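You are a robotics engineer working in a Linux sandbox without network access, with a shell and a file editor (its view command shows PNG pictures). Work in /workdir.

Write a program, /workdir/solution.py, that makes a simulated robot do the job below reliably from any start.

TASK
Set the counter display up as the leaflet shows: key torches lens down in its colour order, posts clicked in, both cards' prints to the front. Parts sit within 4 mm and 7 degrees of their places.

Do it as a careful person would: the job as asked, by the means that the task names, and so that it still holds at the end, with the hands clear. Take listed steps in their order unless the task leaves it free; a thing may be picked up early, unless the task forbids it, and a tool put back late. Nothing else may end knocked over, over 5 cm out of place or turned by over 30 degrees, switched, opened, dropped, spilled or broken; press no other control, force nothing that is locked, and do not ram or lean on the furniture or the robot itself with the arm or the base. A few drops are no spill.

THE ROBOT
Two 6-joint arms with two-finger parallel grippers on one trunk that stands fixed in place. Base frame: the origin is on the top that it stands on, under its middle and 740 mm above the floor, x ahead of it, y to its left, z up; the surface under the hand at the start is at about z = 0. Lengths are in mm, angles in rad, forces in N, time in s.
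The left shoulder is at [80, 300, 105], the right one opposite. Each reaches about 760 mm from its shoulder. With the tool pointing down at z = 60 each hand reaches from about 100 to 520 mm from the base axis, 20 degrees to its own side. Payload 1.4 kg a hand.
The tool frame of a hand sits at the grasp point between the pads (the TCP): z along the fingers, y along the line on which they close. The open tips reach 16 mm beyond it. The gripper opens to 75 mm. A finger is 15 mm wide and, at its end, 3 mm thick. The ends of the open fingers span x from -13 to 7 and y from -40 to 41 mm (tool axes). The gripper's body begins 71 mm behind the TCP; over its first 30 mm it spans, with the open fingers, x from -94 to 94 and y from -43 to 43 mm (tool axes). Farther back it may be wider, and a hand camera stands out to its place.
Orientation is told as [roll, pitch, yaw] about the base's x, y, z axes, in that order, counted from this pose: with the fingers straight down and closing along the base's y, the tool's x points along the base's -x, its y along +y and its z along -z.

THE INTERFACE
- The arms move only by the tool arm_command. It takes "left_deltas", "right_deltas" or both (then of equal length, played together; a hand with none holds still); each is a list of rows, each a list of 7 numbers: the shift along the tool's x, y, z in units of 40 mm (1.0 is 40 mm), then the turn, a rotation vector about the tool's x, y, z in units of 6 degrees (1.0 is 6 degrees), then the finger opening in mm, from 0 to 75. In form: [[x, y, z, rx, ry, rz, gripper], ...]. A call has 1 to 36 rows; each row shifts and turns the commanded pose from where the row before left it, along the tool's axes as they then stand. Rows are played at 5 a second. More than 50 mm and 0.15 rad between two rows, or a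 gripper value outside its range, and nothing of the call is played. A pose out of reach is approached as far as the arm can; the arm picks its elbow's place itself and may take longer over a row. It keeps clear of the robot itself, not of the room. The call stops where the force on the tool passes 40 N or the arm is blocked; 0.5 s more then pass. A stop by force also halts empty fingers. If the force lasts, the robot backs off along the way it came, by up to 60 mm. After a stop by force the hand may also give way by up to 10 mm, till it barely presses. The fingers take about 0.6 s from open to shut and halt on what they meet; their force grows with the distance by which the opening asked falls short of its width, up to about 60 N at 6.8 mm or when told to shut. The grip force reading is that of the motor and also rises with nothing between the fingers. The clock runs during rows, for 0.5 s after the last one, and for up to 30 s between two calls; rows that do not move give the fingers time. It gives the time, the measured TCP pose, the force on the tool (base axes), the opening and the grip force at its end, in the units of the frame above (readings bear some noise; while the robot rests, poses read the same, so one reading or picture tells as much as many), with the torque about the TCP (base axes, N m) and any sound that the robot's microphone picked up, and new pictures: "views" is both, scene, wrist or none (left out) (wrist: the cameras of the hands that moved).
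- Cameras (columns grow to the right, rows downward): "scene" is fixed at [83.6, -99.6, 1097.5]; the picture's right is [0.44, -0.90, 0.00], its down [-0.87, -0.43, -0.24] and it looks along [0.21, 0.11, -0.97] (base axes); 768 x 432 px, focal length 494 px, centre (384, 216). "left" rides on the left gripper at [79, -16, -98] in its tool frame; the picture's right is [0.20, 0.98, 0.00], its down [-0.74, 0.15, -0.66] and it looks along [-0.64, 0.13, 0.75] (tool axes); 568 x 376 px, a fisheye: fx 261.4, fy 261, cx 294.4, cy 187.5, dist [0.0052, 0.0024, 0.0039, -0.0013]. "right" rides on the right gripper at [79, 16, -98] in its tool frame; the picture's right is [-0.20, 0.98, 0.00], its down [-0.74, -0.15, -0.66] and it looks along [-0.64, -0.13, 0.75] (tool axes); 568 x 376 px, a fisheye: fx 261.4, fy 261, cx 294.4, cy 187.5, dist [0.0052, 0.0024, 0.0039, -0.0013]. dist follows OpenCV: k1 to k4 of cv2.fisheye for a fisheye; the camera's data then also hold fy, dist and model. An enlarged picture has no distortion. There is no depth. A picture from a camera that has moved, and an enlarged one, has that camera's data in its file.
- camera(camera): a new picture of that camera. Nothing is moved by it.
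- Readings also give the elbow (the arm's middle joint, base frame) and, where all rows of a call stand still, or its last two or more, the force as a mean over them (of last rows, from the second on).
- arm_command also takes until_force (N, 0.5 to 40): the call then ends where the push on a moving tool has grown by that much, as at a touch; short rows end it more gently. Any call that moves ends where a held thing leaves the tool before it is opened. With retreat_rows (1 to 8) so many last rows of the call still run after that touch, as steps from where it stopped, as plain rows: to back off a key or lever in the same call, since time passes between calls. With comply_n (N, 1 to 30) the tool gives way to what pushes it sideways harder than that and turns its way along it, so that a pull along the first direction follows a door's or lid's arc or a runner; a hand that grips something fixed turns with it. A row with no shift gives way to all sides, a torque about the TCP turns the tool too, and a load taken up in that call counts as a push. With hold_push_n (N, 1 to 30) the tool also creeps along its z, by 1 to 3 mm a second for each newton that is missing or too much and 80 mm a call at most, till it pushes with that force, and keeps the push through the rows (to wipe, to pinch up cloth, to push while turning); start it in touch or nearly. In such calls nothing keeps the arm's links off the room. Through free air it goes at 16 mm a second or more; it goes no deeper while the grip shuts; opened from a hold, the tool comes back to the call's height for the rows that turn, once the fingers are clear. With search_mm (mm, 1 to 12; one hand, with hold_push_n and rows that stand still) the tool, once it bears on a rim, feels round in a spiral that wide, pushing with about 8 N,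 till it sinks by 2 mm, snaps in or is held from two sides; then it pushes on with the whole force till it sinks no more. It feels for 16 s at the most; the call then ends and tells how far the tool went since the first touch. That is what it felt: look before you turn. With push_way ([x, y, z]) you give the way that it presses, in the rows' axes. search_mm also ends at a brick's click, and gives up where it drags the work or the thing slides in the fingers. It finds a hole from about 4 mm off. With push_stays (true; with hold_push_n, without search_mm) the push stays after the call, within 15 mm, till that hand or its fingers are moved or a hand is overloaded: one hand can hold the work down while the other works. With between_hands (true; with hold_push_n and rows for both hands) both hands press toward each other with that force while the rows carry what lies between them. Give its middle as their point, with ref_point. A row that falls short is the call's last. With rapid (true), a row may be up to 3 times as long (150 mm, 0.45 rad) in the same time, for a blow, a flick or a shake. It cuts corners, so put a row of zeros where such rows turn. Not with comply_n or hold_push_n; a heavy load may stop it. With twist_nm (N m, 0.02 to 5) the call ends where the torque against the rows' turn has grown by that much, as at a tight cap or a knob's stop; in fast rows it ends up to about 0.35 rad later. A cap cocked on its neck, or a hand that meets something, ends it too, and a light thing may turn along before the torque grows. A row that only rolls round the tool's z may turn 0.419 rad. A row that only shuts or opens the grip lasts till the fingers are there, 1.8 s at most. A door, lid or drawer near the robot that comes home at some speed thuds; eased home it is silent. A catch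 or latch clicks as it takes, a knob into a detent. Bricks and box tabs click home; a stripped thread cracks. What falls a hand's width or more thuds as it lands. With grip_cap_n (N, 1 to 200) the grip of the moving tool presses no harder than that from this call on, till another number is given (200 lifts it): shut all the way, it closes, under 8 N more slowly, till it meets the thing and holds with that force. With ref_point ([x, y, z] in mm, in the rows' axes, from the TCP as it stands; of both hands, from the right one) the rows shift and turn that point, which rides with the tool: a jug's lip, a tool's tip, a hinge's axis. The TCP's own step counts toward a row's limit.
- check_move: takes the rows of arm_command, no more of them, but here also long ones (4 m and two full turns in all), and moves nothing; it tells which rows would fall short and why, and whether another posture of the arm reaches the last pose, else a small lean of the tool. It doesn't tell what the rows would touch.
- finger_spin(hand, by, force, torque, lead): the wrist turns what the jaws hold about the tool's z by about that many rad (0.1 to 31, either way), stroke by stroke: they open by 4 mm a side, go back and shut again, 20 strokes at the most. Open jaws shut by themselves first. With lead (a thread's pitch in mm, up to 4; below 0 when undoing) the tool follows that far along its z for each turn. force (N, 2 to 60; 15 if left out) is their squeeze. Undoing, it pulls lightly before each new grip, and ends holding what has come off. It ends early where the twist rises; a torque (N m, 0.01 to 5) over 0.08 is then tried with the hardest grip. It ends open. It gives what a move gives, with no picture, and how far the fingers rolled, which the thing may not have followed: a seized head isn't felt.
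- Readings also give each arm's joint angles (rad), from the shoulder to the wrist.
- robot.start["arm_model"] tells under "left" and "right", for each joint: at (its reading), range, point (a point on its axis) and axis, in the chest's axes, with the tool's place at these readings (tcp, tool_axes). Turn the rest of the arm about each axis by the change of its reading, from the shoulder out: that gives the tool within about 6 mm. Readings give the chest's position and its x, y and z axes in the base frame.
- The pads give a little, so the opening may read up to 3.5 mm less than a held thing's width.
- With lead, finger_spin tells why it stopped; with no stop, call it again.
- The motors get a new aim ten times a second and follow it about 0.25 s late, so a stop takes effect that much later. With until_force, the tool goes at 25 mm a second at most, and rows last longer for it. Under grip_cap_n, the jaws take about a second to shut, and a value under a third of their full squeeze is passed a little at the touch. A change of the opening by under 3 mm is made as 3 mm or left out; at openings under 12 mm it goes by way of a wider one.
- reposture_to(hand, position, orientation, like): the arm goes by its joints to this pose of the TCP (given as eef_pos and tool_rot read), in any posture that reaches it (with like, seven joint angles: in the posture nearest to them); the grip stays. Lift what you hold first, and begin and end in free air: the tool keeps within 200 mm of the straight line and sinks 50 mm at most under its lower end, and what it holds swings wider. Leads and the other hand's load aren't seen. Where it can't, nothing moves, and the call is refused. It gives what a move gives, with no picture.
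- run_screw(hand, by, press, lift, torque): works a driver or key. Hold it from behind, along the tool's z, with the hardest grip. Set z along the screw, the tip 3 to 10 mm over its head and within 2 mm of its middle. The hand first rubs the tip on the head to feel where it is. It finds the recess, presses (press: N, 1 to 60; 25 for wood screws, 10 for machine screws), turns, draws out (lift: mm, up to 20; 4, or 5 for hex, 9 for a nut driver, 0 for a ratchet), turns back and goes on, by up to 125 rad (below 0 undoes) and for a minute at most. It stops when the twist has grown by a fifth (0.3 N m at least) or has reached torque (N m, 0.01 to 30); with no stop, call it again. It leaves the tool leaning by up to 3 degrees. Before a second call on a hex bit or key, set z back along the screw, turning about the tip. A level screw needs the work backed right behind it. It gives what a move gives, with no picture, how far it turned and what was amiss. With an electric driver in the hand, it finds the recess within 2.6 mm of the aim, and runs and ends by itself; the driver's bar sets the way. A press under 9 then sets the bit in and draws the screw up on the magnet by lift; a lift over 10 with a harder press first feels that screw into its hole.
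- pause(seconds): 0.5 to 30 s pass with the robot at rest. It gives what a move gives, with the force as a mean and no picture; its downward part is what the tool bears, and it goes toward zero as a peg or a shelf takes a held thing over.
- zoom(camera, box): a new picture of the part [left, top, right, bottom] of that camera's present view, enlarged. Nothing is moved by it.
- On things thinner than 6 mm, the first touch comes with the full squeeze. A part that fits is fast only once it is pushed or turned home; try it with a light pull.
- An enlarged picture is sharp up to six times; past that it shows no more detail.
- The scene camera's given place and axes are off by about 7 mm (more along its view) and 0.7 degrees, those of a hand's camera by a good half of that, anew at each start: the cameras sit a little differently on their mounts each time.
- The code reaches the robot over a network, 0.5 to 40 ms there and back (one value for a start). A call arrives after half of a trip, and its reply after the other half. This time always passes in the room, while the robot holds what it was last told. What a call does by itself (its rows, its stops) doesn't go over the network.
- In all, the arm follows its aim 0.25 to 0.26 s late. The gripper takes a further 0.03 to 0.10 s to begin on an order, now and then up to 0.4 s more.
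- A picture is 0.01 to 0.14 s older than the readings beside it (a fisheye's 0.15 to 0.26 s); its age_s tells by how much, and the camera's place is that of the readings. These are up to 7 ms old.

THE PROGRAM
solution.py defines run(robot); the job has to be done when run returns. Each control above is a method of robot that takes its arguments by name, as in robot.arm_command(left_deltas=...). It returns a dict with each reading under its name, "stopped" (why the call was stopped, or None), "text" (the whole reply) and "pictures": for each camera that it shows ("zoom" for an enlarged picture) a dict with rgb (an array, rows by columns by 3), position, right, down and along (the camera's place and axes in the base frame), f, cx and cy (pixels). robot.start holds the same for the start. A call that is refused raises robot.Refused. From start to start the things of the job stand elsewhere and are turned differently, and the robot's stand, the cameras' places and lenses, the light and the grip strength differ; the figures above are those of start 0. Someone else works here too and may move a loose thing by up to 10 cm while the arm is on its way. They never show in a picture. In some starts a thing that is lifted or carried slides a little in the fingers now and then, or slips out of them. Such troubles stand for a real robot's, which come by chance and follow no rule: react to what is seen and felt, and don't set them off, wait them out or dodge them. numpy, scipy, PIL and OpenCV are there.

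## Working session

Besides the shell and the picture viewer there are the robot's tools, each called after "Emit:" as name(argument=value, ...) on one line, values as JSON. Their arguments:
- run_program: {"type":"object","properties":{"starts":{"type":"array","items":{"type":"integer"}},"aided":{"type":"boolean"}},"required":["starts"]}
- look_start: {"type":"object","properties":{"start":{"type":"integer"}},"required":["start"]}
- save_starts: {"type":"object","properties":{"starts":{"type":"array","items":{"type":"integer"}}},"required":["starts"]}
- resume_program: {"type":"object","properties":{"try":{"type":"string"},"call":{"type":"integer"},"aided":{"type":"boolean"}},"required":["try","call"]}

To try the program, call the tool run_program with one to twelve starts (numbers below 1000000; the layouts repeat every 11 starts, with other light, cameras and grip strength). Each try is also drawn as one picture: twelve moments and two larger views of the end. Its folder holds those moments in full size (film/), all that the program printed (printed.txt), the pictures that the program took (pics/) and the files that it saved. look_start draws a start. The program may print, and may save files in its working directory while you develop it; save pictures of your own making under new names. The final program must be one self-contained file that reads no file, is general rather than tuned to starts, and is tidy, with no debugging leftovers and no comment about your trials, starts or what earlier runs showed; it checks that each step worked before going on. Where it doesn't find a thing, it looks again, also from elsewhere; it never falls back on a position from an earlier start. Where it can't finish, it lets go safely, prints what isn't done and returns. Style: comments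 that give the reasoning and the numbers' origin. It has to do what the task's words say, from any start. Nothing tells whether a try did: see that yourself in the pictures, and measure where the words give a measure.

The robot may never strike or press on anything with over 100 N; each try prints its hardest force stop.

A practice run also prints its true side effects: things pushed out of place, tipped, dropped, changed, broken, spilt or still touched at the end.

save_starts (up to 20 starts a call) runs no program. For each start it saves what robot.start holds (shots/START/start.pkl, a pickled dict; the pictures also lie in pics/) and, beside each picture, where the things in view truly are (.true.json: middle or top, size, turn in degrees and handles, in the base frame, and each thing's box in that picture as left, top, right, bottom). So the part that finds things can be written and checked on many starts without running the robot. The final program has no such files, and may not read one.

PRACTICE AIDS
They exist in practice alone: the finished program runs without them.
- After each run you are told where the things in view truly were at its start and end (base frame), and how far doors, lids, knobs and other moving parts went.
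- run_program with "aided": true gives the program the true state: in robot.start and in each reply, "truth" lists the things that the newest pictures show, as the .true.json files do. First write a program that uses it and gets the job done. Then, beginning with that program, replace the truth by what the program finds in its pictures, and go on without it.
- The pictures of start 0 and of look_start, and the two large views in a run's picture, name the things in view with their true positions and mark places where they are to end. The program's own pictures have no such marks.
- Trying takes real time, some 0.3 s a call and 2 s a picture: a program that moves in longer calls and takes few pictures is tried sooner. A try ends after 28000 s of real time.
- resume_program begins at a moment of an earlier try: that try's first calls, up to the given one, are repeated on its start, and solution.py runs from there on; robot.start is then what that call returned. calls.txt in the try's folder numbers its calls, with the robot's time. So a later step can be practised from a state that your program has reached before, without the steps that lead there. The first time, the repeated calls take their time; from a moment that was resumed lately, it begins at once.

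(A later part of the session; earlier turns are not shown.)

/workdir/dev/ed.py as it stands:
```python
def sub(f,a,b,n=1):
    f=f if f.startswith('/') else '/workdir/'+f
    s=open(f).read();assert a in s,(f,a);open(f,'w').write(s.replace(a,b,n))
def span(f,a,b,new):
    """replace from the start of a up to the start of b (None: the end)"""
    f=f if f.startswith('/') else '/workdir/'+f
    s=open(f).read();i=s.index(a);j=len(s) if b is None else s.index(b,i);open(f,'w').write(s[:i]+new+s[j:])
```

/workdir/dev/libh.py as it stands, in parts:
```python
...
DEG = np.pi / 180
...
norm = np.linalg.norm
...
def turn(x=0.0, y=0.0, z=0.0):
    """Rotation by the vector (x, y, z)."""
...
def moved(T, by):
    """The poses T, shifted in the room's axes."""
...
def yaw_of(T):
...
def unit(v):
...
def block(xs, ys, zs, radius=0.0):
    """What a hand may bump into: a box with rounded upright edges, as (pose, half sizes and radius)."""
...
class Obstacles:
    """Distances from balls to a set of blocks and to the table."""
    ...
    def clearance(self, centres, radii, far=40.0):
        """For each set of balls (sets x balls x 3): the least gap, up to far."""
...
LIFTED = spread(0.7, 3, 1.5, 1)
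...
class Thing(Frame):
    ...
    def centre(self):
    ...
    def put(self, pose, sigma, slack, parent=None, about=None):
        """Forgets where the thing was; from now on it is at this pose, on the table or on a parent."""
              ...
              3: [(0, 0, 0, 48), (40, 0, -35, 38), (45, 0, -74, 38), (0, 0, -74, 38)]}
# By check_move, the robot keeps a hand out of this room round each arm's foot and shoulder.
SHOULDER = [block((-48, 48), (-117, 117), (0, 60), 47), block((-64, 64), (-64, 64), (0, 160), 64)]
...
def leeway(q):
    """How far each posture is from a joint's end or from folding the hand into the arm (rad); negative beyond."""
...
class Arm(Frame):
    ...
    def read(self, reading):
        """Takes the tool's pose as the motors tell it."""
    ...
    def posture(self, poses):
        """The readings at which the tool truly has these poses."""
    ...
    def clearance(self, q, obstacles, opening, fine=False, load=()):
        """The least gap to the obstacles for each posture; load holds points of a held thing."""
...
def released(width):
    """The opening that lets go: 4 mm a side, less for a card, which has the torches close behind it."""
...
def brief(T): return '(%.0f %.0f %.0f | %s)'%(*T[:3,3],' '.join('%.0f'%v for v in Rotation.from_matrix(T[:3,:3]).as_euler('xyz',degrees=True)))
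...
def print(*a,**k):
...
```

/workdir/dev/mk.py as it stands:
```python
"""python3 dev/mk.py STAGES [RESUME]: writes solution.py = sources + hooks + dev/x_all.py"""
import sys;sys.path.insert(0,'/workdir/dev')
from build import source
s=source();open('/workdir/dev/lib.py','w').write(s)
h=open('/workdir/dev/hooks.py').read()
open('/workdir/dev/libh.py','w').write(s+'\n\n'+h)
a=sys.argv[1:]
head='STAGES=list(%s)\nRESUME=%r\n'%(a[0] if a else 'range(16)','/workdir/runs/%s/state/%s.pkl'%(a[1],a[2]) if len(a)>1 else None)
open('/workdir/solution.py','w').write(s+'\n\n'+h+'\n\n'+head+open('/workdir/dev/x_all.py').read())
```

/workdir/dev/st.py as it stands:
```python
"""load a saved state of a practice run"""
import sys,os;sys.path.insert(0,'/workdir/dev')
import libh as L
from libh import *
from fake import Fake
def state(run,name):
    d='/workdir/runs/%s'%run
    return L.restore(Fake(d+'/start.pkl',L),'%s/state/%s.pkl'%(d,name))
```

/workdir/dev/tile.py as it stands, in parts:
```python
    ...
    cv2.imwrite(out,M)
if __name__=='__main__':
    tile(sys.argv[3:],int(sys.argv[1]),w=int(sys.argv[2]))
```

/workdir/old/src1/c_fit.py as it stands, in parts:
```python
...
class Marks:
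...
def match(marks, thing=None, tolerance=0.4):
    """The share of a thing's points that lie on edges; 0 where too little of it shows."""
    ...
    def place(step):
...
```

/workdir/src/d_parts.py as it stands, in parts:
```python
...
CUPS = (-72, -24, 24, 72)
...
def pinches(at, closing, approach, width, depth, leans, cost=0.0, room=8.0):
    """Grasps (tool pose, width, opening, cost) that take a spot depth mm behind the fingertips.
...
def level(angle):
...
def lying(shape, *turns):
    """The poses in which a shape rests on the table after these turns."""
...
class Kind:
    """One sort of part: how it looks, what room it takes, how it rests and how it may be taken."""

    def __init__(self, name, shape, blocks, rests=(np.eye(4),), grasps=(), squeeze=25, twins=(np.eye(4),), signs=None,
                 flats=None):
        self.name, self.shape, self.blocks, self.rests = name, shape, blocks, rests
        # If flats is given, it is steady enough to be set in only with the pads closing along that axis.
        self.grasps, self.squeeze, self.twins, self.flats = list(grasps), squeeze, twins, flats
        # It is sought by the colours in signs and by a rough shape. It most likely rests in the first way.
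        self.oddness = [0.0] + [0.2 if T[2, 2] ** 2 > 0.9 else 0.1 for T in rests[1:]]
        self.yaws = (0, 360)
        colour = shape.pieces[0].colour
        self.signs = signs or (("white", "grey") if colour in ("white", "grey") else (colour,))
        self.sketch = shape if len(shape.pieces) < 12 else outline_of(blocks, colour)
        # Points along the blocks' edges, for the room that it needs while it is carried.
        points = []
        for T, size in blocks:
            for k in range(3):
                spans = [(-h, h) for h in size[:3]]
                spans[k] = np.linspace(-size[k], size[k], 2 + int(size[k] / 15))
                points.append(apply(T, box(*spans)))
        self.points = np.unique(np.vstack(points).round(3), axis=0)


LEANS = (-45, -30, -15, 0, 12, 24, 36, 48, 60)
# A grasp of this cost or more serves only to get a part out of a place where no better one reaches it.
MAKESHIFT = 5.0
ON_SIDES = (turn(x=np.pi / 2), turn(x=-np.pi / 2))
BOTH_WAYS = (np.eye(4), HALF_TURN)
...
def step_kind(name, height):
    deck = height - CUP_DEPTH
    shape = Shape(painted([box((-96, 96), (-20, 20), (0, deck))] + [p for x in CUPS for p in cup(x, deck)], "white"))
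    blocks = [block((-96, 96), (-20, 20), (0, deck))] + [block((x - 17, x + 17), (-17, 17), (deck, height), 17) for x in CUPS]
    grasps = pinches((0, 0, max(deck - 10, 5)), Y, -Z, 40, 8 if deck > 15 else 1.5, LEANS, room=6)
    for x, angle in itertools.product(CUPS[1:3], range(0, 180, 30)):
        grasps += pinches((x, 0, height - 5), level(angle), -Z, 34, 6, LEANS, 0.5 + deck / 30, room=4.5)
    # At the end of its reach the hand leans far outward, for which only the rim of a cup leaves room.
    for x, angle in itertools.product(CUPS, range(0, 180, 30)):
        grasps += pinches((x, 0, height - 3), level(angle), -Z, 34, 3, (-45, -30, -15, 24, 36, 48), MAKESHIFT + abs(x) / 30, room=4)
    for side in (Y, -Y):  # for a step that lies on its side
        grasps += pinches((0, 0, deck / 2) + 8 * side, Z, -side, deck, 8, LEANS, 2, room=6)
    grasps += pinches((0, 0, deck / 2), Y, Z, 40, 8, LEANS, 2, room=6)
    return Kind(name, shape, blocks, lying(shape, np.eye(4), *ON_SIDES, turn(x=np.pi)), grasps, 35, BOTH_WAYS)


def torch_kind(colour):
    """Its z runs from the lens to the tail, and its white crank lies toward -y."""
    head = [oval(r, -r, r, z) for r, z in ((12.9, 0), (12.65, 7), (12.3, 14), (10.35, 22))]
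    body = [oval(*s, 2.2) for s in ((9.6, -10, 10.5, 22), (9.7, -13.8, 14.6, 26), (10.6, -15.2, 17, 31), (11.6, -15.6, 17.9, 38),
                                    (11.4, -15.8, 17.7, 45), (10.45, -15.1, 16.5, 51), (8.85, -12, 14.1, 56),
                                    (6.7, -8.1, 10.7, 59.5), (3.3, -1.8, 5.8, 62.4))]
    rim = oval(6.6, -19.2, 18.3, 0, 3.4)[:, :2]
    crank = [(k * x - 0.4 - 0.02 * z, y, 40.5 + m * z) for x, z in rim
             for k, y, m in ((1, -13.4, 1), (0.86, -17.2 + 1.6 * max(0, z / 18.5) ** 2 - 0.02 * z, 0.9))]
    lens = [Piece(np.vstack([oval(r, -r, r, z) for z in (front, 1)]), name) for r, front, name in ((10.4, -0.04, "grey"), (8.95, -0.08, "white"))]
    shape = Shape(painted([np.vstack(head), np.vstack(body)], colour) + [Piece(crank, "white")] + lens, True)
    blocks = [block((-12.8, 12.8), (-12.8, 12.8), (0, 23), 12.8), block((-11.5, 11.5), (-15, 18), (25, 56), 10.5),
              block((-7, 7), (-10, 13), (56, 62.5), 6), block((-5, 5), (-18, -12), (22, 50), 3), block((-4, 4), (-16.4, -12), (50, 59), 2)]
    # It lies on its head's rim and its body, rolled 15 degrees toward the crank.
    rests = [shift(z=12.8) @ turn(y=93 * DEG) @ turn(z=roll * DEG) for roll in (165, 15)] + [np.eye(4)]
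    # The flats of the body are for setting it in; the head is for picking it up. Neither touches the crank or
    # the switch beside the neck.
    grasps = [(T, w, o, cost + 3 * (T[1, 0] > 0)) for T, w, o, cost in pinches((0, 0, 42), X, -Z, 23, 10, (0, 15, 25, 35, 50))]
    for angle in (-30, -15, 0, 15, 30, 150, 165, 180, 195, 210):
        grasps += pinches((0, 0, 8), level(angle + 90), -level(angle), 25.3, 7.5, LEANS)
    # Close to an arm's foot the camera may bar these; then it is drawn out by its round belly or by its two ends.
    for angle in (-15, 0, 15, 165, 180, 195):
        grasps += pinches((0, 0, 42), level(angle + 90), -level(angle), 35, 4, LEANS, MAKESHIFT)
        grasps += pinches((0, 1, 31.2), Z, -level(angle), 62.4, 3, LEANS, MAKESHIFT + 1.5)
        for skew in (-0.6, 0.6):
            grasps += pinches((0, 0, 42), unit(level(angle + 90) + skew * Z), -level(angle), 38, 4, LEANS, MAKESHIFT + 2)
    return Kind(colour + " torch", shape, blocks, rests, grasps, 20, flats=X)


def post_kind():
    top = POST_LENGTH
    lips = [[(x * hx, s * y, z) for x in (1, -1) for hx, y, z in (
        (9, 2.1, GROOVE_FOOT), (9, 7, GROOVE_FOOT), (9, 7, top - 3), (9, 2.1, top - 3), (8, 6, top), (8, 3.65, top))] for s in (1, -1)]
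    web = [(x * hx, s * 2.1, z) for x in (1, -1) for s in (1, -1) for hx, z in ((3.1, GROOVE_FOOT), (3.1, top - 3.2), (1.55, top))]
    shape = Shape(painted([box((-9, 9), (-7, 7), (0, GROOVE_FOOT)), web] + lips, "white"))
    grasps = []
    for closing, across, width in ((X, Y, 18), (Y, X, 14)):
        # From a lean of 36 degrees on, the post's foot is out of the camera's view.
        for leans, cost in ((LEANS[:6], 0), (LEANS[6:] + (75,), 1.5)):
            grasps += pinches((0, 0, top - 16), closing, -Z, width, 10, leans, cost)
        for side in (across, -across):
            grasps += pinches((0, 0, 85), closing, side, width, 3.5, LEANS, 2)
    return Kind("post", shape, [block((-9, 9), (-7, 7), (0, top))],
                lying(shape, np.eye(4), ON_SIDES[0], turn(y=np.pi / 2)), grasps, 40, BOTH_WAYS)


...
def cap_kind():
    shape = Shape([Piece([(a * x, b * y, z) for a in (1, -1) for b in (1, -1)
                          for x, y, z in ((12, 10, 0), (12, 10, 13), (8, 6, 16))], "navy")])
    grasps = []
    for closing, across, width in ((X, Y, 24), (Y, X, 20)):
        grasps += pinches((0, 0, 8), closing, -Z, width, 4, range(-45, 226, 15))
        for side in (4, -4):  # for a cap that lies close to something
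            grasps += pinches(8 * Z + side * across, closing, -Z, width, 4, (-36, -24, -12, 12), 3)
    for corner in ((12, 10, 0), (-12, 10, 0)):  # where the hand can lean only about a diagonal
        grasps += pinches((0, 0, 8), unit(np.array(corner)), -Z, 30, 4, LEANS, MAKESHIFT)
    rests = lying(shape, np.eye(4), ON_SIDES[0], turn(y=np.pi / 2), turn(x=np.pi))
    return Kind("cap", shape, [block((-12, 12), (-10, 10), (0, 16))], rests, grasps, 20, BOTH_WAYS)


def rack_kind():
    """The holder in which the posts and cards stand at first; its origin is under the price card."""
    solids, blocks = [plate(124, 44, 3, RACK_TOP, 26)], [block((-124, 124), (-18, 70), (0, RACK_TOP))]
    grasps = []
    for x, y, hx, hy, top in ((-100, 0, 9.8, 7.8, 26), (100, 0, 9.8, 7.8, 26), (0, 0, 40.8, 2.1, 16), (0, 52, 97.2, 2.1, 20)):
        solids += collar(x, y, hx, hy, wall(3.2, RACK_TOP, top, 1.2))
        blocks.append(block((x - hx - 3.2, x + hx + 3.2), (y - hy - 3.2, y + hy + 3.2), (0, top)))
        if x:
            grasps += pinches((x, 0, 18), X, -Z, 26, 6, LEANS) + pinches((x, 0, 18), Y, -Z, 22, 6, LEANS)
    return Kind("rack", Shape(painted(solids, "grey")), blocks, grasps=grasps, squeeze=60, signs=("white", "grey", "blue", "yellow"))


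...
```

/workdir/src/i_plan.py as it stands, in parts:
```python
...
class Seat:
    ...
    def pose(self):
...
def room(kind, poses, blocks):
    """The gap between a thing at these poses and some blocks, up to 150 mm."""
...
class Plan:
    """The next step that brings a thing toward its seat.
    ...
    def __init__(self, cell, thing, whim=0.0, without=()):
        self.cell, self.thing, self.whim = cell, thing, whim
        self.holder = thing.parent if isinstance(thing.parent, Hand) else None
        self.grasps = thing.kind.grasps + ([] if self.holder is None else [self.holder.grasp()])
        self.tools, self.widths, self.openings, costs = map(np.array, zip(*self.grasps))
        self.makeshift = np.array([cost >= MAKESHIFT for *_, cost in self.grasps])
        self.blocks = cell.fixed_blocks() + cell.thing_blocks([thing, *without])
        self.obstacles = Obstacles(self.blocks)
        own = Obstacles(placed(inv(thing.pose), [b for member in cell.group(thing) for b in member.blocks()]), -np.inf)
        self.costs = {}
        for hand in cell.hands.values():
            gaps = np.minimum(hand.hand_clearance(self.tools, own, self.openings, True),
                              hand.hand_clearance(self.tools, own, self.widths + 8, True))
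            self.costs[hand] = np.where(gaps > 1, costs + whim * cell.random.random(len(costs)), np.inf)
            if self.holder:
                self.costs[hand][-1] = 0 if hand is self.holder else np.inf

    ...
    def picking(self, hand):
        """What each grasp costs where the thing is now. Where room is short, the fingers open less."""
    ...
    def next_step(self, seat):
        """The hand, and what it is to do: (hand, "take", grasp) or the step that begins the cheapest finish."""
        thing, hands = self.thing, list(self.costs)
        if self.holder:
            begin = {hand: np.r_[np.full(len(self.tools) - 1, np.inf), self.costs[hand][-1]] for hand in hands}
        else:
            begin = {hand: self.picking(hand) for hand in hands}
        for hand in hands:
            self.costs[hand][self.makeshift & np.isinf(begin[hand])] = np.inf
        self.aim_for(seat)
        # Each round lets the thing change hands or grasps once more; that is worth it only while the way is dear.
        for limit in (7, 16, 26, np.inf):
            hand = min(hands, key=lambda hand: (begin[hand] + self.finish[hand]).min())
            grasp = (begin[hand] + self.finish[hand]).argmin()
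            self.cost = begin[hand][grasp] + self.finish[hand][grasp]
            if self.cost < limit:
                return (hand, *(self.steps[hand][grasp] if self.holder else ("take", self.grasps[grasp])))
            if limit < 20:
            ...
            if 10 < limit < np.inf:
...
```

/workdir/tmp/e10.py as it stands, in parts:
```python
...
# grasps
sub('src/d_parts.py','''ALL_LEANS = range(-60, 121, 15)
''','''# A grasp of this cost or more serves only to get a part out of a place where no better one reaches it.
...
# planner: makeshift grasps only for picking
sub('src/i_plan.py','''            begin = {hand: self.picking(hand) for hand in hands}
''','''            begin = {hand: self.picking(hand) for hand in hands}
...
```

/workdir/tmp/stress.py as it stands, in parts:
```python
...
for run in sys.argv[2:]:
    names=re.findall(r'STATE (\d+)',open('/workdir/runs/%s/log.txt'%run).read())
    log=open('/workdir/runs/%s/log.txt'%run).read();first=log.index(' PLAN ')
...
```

```bash
cd /workdir && cat > tmp/e11.py <<'EOF'
import sys;sys.path.insert(0,'/workdir/dev')
from ed import *
f='src/d_parts.py'
sub(f,'''# A grasp of this cost or more serves only to get a part out of a place where no better one reaches it.
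MAKESHIFT = 5.0
''','')
span(f,'    def __init__(self, name, shape, blocks, rests','        # It is sought by the colours','''    def __init__(self, name, shape, blocks, rests=(np.eye(4),), grasps=(), squeeze=25, twins=(np.eye(4),), signs=None,
                 flats=None, makeshifts=()):
        self.name, self.shape, self.blocks, self.rests = name, shape, blocks, rests
        # If flats is given, it is steady enough to be set in only with the pads closing along that axis.
        self.grasps, self.squeeze, self.twins, self.flats = list(grasps), squeeze, twins, flats
        # Further grasps, which serve only to get it out of an awkward place.
        self.makeshifts = list(makeshifts)
''')
span(f,"    # At the end of its reach the hand leans","    for side in (Y, -Y):  # for a step",'')
sub(f,'''    return Kind(name, shape, blocks, lying(shape, np.eye(4), *ON_SIDES, turn(x=np.pi)), grasps, 35, BOTH_WAYS)
''','''    # At the end of its reach the hand leans far outward, for which only the rim of a cup leaves room.
    rims = [grasp for x, angle in itertools.product(CUPS, range(0, 180, 30))
            for grasp in pinches((x, 0, height - 3), level(angle), -Z, 34, 3, (-45, -30, -15, 24, 36, 48), 3 + abs(x) / 30, room=4)]
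    return Kind(name, shape, blocks, lying(shape, np.eye(4), *ON_SIDES, turn(x=np.pi)), grasps, 35, BOTH_WAYS, makeshifts=rims)
''')
span(f,"    for angle in (-15, 0, 15, 165, 180, 195):","\n\ndef post_kind",'''    makeshifts = []
    for angle in (-15, 0, 15, 165, 180, 195):
        makeshifts += pinches((0, 1, 31.2), Z, -level(angle), 62.4, 3, LEANS, 4)
        for skew, width, cost in ((0, 35, 2.5), (-0.6, 38, 5), (0.6, 38, 5)):
            makeshifts += pinches((0, 0, 42), unit(level(angle + 90) + skew * Z), -level(angle), width, 4, LEANS, cost)
    return Kind(colour + " torch", shape, blocks, rests, grasps, 20, flats=X, makeshifts=makeshifts)
''')
span(f,"    for corner in ((12, 10, 0)","\n\ndef rack_kind",'''    # At the end of its reach the hand may be able to lean only about a diagonal.
    corners = [grasp for x in (12, -12) for grasp in pinches((0, 0, 8), unit(np.array([x, 10, 0])), -Z, 30, 4, LEANS, 5)]
    rests = lying(shape, np.eye(4), ON_SIDES[0], turn(y=np.pi / 2), turn(x=np.pi))
    return Kind("cap", shape, [block((-12, 12), (-10, 10), (0, 16))], rests, grasps, 20, BOTH_WAYS, makeshifts=corners)
''')
f='src/i_plan.py'
sub(f,"thing.kind.grasps + ([] if self.holder is None else [self.holder.grasp()])","thing.kind.grasps + (thing.kind.makeshifts if self.holder is None else [self.holder.grasp()])")
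sub(f,"        self.makeshift = np.array([cost >= MAKESHIFT for *_, cost in self.grasps])\n","")
sub(f,'''        for hand in hands:
            self.costs[hand][self.makeshift & np.isinf(begin[hand])] = np.inf
''','''        # A makeshift is worth following up only if it reaches the thing where it is now.
        for hand in hands:
            self.costs[hand][(np.arange(len(self.tools)) >= len(thing.kind.grasps)) & np.isinf(begin[hand])] = np.inf
''')
EOF
python3 tmp/e11.py; python3 dev/mk.py; cat > tmp/stress2.py <<'EOF'
"""re-test the places that failed"""
import sys,re;sys.path.insert(0,'/workdir/dev')
from st import *
L.note=lambda *a:None
txt=open('s_a.txt').read()+open('s_b.txt').read()
for block_ in re.split(r'(?m)^(?=029_)',txt)[1:]:
    run=block_.split()[0];log=open('/workdir/runs/%s/log.txt'%run).read();name=re.findall(r'STATE (\d+)',log[:log.index(' PLAN ')])[-1]
    c=state(run,name);cases={}
    for l in block_.split('\n')[1:]:
        m=re.match(r'\s+(.*) at \[\s*(\S+)\s+(\S+)\]',l)
        if m: cases[m[1],round(float(m[2])),round(float(m[3]))]=[(int(a),int(b)) for a,b in re.findall(r'\((-?\d+),(-?\d+) g',l)]
    for seat,parts in c.places:
        t=min([p for p in parts if p.seat is None or p.parent is c.rack],key=lambda p:norm(p.centre-seat.pose[:3,3]))
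        key=(t.name,*map(round,t.centre[:2]));home=t.home.copy();c0=t.centre;out=[]
        for x,y in cases.get(key,[]):
            t.home=moved(home,[x-c0[0],y-c0[1],0]);p=Plan(c,t);v=min(p.picking(h).min() for h in c.hands.values())
            full=''
            if np.isfinite(v) and len(sys.argv)>1:
                t0=time.time()
                try: r=p.next_step(seat);full='/%.0f(%.0fs)'%(p.cost,time.time()-t0)
                except NoWay: full='/NOWAY'
            out.append('(%d,%d):%.1f%s'%(x,y,v,full))
        if out: print(run,key,'yaw %.0f'%(yaw_of(home)/DEG),*out,flush=True)
        t.home=home;t.put(seat.pose,LIFTED/2,LIFTED,seat.parent);t.seat=seat
EOF
cd tmp && time python3 stress2.py
```

```text
029_start33 ('low step', 598, -244) yaw 95 (645,-271):4.7 (642,-329):4.7 (625,-299):4.2 (636,-315):4.2 (623,-315):4.2 (621,-222):4.2
029_start33 ('red torch', 229, 329) yaw 89 (162,319):inf (146,357):inf (143,341):inf
029_start34 ('purple torch', 199, 229) yaw 59 (150,279):inf (147,245):inf (150,242):inf (136,229):inf
029_start35 ('cap', 452, 114) yaw 65 (542,151):7.9
029_start36 ('low step', 563, -506) yaw 90 (639,-458):4.5 (639,-460):4.6 (599,-499):4.2 (590,-485):4.2 (599,-527):4.2 (615,-443):4.2
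029_start36 ('cap', 97, -100) yaw 120 (28,-85):14.9 (27,-91):10.1
029_start37 ('purple torch', 194, 345) yaw 69 (162,263):inf (164,306):inf
029_start37 ('cap', 570, 38) yaw 120 (621,43):inf (570,-3):inf (513,106):inf (597,15):inf (602,-3):inf (587,100):inf
029_start39 ('cap', 119, -225) yaw 155 (148,-295):inf (123,-274):inf (145,-304):inf (121,-262):inf
029_start40 ('low step', 27, -488) yaw 125 (-10,-396):6.2
029_start40 ('cap', 447, -166) yaw 35 (404,-218):inf
029_start41 ('low step', 162, -372) yaw 95 (145,-293):5.8 (145,-283):5.8 (144,-281):5.8
029_start41 ('red torch', 217, 344) yaw 59 (145,315):inf (136,334):inf
029_start41 ('purple torch', 153, 240) yaw 79 (133,295):inf
real	0m6.839s
user	0m11.823s
sys	0m0.553s
```

```bash
cd /workdir && cat > tmp/g3.py <<'EOF'
import sys,re;sys.path.insert(0,'/workdir/dev')
from st import *
L.note=lambda *a:None
def case(run,nm,near,x,y):
    log=open('/workdir/runs/%s/log.txt'%run).read();name=re.findall(r'STATE (\d+)',log[:log.index(' PLAN ')])[-1]
    c=state(run,name)
    for seat,parts in c.places:
        t=min([p for p in parts if p.seat is None or p.parent is c.rack],key=lambda p:norm(p.centre-seat.pose[:3,3]))
        if nm in t.name and norm(t.centre[:2]-near)<20: break
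        t.put(seat.pose,LIFTED/2,LIFTED,seat.parent);t.seat=seat
    t.home=moved(t.home,[x-t.centre[0],y-t.centre[1],0]);p=Plan(c,t);print(run,t.name,brief(t.pose));R=[]
    for h in c.hands.values():
        for k,g in enumerate(p.grasps):
            T=t.pose@g[0];q=h.posture(np.array([T,moved(T,30*Z)]));lw=leeway(q)
            if lw.min()>-0.15 and np.isfinite(p.costs[h][k]):
                op=released(g[1]);cl=h.clearance(np.nan_to_num(q),p.obstacles,op,True);sh=h.clearance(np.nan_to_num(q),Obstacles([block((2000,2001),(0,1),(0,1))],-np.inf),op,True)
                R.append((min(lw.min()*200-6,cl.min()-.8),h.side,k,brief(T),'w%.0f'%g[1],'leeway',lw,'clear',cl,'shoulder',sh,q[0]))
    for r in sorted(R,key=lambda r:-r[0])[:4]: print('  ',*r[1:])
    return c,t
if __name__=='__main__':
    case('029_start33','red',(229,329),162,319);case('029_start34','purple',(199,229),147,245);case('029_start37','cap',(570,38),570,-3);case('029_start37','cap',(570,38),602,-3);case('029_start39','cap',(119,-225),148,-295)
EOF
cd tmp; python3 g3.py
```

```text
029_start33 red torch (131 315 13 | 101 -75 88)
   left 290 (178 325 20 | -162 -32 -180) w35 leeway [0.05 0.04] clear [-1.03 28.98] shoulder [36.5  39.58] [ 0.3   0.35  2.15  1.29 -0.14 -0.28]
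   left 362 (179 322 21 | 180 -33 -171) w35 leeway [0.03 0.01] clear [ 4.99 34.99] shoulder [33.49 37.42] [ 0.17  0.32  2.16  1.27  0.01 -0.04]
   left 262 (164 312 23 | -177 -30 97) w62 leeway [0.12 0.11] clear [-3.67 -3.5 ] shoulder [-3.67 -3.5 ] [-0.65 -0.04  2.53  1.12  0.32 -0.75]
   left 335 (164 312 23 | -177 -30 97) w62 leeway [0.12 0.11] clear [-3.67 -3.5 ] shoulder [-3.67 -3.5 ] [-0.65 -0.04  2.53  1.12  0.32 -0.75]
029_start34 purple torch (118 255 13 | 101 -75 60)
   left 218 (165 245 19 | -145 -29 145) w35 leeway [0.05 0.03] clear [-6.32 23.68] shoulder [29.26 35.45] [-0.16  0.41  2.17  1.35 -0.32 -0.47]
   left 362 (163 240 21 | 180 -33 161) w35 leeway [ 0.   -0.01] clear [ 4.93 33.62] shoulder [26.68 33.62] [-0.41  0.32  2.18  1.3  -0.02  0.03]
   left 290 (164 242 20 | -162 -32 152) w35 leeway [-0.   -0.01] clear [-1.09 28.92] shoulder [22.5  33.45] [-0.28  0.34  2.19  1.31 -0.17 -0.21]
   left 190 (146 241 24 | -177 -15 70) w62 leeway [0.07 0.08] clear [-11.07  -9.9 ] shoulder [-11.07  -9.9 ] [-1.07 -0.25  2.54  1.14  0.18 -0.86]
029_start37 cap (570 -3 -0 | -0 -0 120)
   right 142 (561 -1 16 | 180 48 170) w30 leeway [0.51 0.43] clear [-2.3 27.7] shoulder [40. 40.] [ 0.66  0.86  1.16  0.42 -0.56 -0.66]
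   left 79 (566 5 16 | 180 45 120) w20 leeway [0.56 0.49] clear [-7.07 -6.11] shoulder [40. 40.] [-0.45  0.84  1.21  0.37 -0.41 -0.41]
   right 115 (567 -12 16 | 180 48 -110) w30 leeway [0.51 0.43] clear [-14.7    9.03] shoulder [40. 40.] [0.4  0.86 1.16 0.43 0.6  0.59]
   left 142 (561 -1 16 | 180 48 170) w30 leeway [0.71 0.65] clear [-17.08 -14.25] shoulder [40. 40.] [-0.62  0.78  1.36  0.19  0.33  0.35]
029_start37 cap (602 -3 -0 | -0 -0 120)
   right 115 (599 -12 16 | 180 48 -110) w30 leeway [0.2  0.08] clear [-2.27 27.73] shoulder [40. 40.] [0.38 1.03 0.85 0.59 0.62 0.62]
   right 142 (593 -1 16 | 180 48 170) w30 leeway [0.27 0.18] clear [-2.3 27.7] shoulder [40. 40.] [ 0.63  0.99  0.92  0.51 -0.54 -0.62]
   right 6 (594 -7 16 | 180 45 -150) w24 leeway [0.51 0.43] clear [-4.85 16.32] shoulder [40. 40.] [ 0.5   0.87  1.16  0.28  0.04 -0.01]
   left 79 (598 5 16 | 180 45 120) w20 leeway [0.29 0.19] clear [-5.72 -5.83] shoulder [40. 40.] [-0.42  0.99  0.94  0.51 -0.42 -0.44]
029_start39 cap (148 -295 -0 | -0 0 156)
   right 118 (150 -300 19 | 180 -30 106) w30 leeway [0.01 0.03] clear [2.56 3.36] shoulder [3.06 3.36] [-0.76 -0.03  2.54  1.07  0.27 -0.47]
   right 119 (149 -298 20 | 180 -15 106) w30 leeway [0.04 0.01] clear [-7.69 -7.48] shoulder [-7.69 -7.48] [-0.62 -0.35  2.62  1.05  0.17 -0.65]
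   right 0 (151 -288 17 | -180 -45 -114) w24 leeway [-0.01 -0.02] clear [-8.92  6.44] shoulder [0.34 6.44] [ 0.77  0.32  2.38  1.16 -0.26  0.29]
   right 117 (150 -303 17 | 180 -45 106) w30 leeway [-0.01 -0.01] clear [-8.92  5.52] shoulder [5.3  5.52] [-0.83  0.29  2.44  1.13  0.32 -0.33]
```

```bash
cd /workdir && wc -l src/*.py && ls dev tmp | head -80 && ls runs | tail -15
```

```text
   183 src/a_geom.py
   104 src/b_belief.py
   203 src/c_arm.py
   261 src/d_parts.py
   303 src/e_fit.py
   184 src/f_find.py
   248 src/g_hand.py
   274 src/h_cell.py
   177 src/i_plan.py
   336 src/j_skill.py
   195 src/k_job.py
  2468 total
dev:
__pycache__
build.py
ed.py
err0.pkl
ex.py
fake.py
h1.py
hooks.py
id1.py
id2.py
id3.py
id4.py
id5.py
id6.py
id7.py
id8.py
k0.py
kin.py
lib.py
libh.py
m0.png
m1.png
mk.py
montage.py
par.py
r2.py
rect.py
snap.py
st.py
sum.py
tile.py
torch-17.pkl
torch.pkl
torch17.pkl
v-17.png
v.jpg
v.png
v1.png
v17.png
world.py
x_all.py
x_press.py
x_self.py
x_survey.py

tmp:
a.txt
b.txt
c1.py
cf.py
col.py
crop.py
d1.py
d2.py
det.py
e1.py
e10.py
e11.py
e2.py
e3.py
e4.py
e5.py
e6.py
e7.py
ev.py
ev0.txt
ev9.txt
fe.py
g1.py
g2.py
g3.py
leaf.py
leaf2.py
lf.py
log.txt
look
p1.py
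p2.py
p3.py
028_start29
028_start30
028_start31
028_start32
029_start27
029_start32
029_start33
029_start34
029_start35
029_start36
029_start37
029_start38
029_start39
029_start40
029_start41
```

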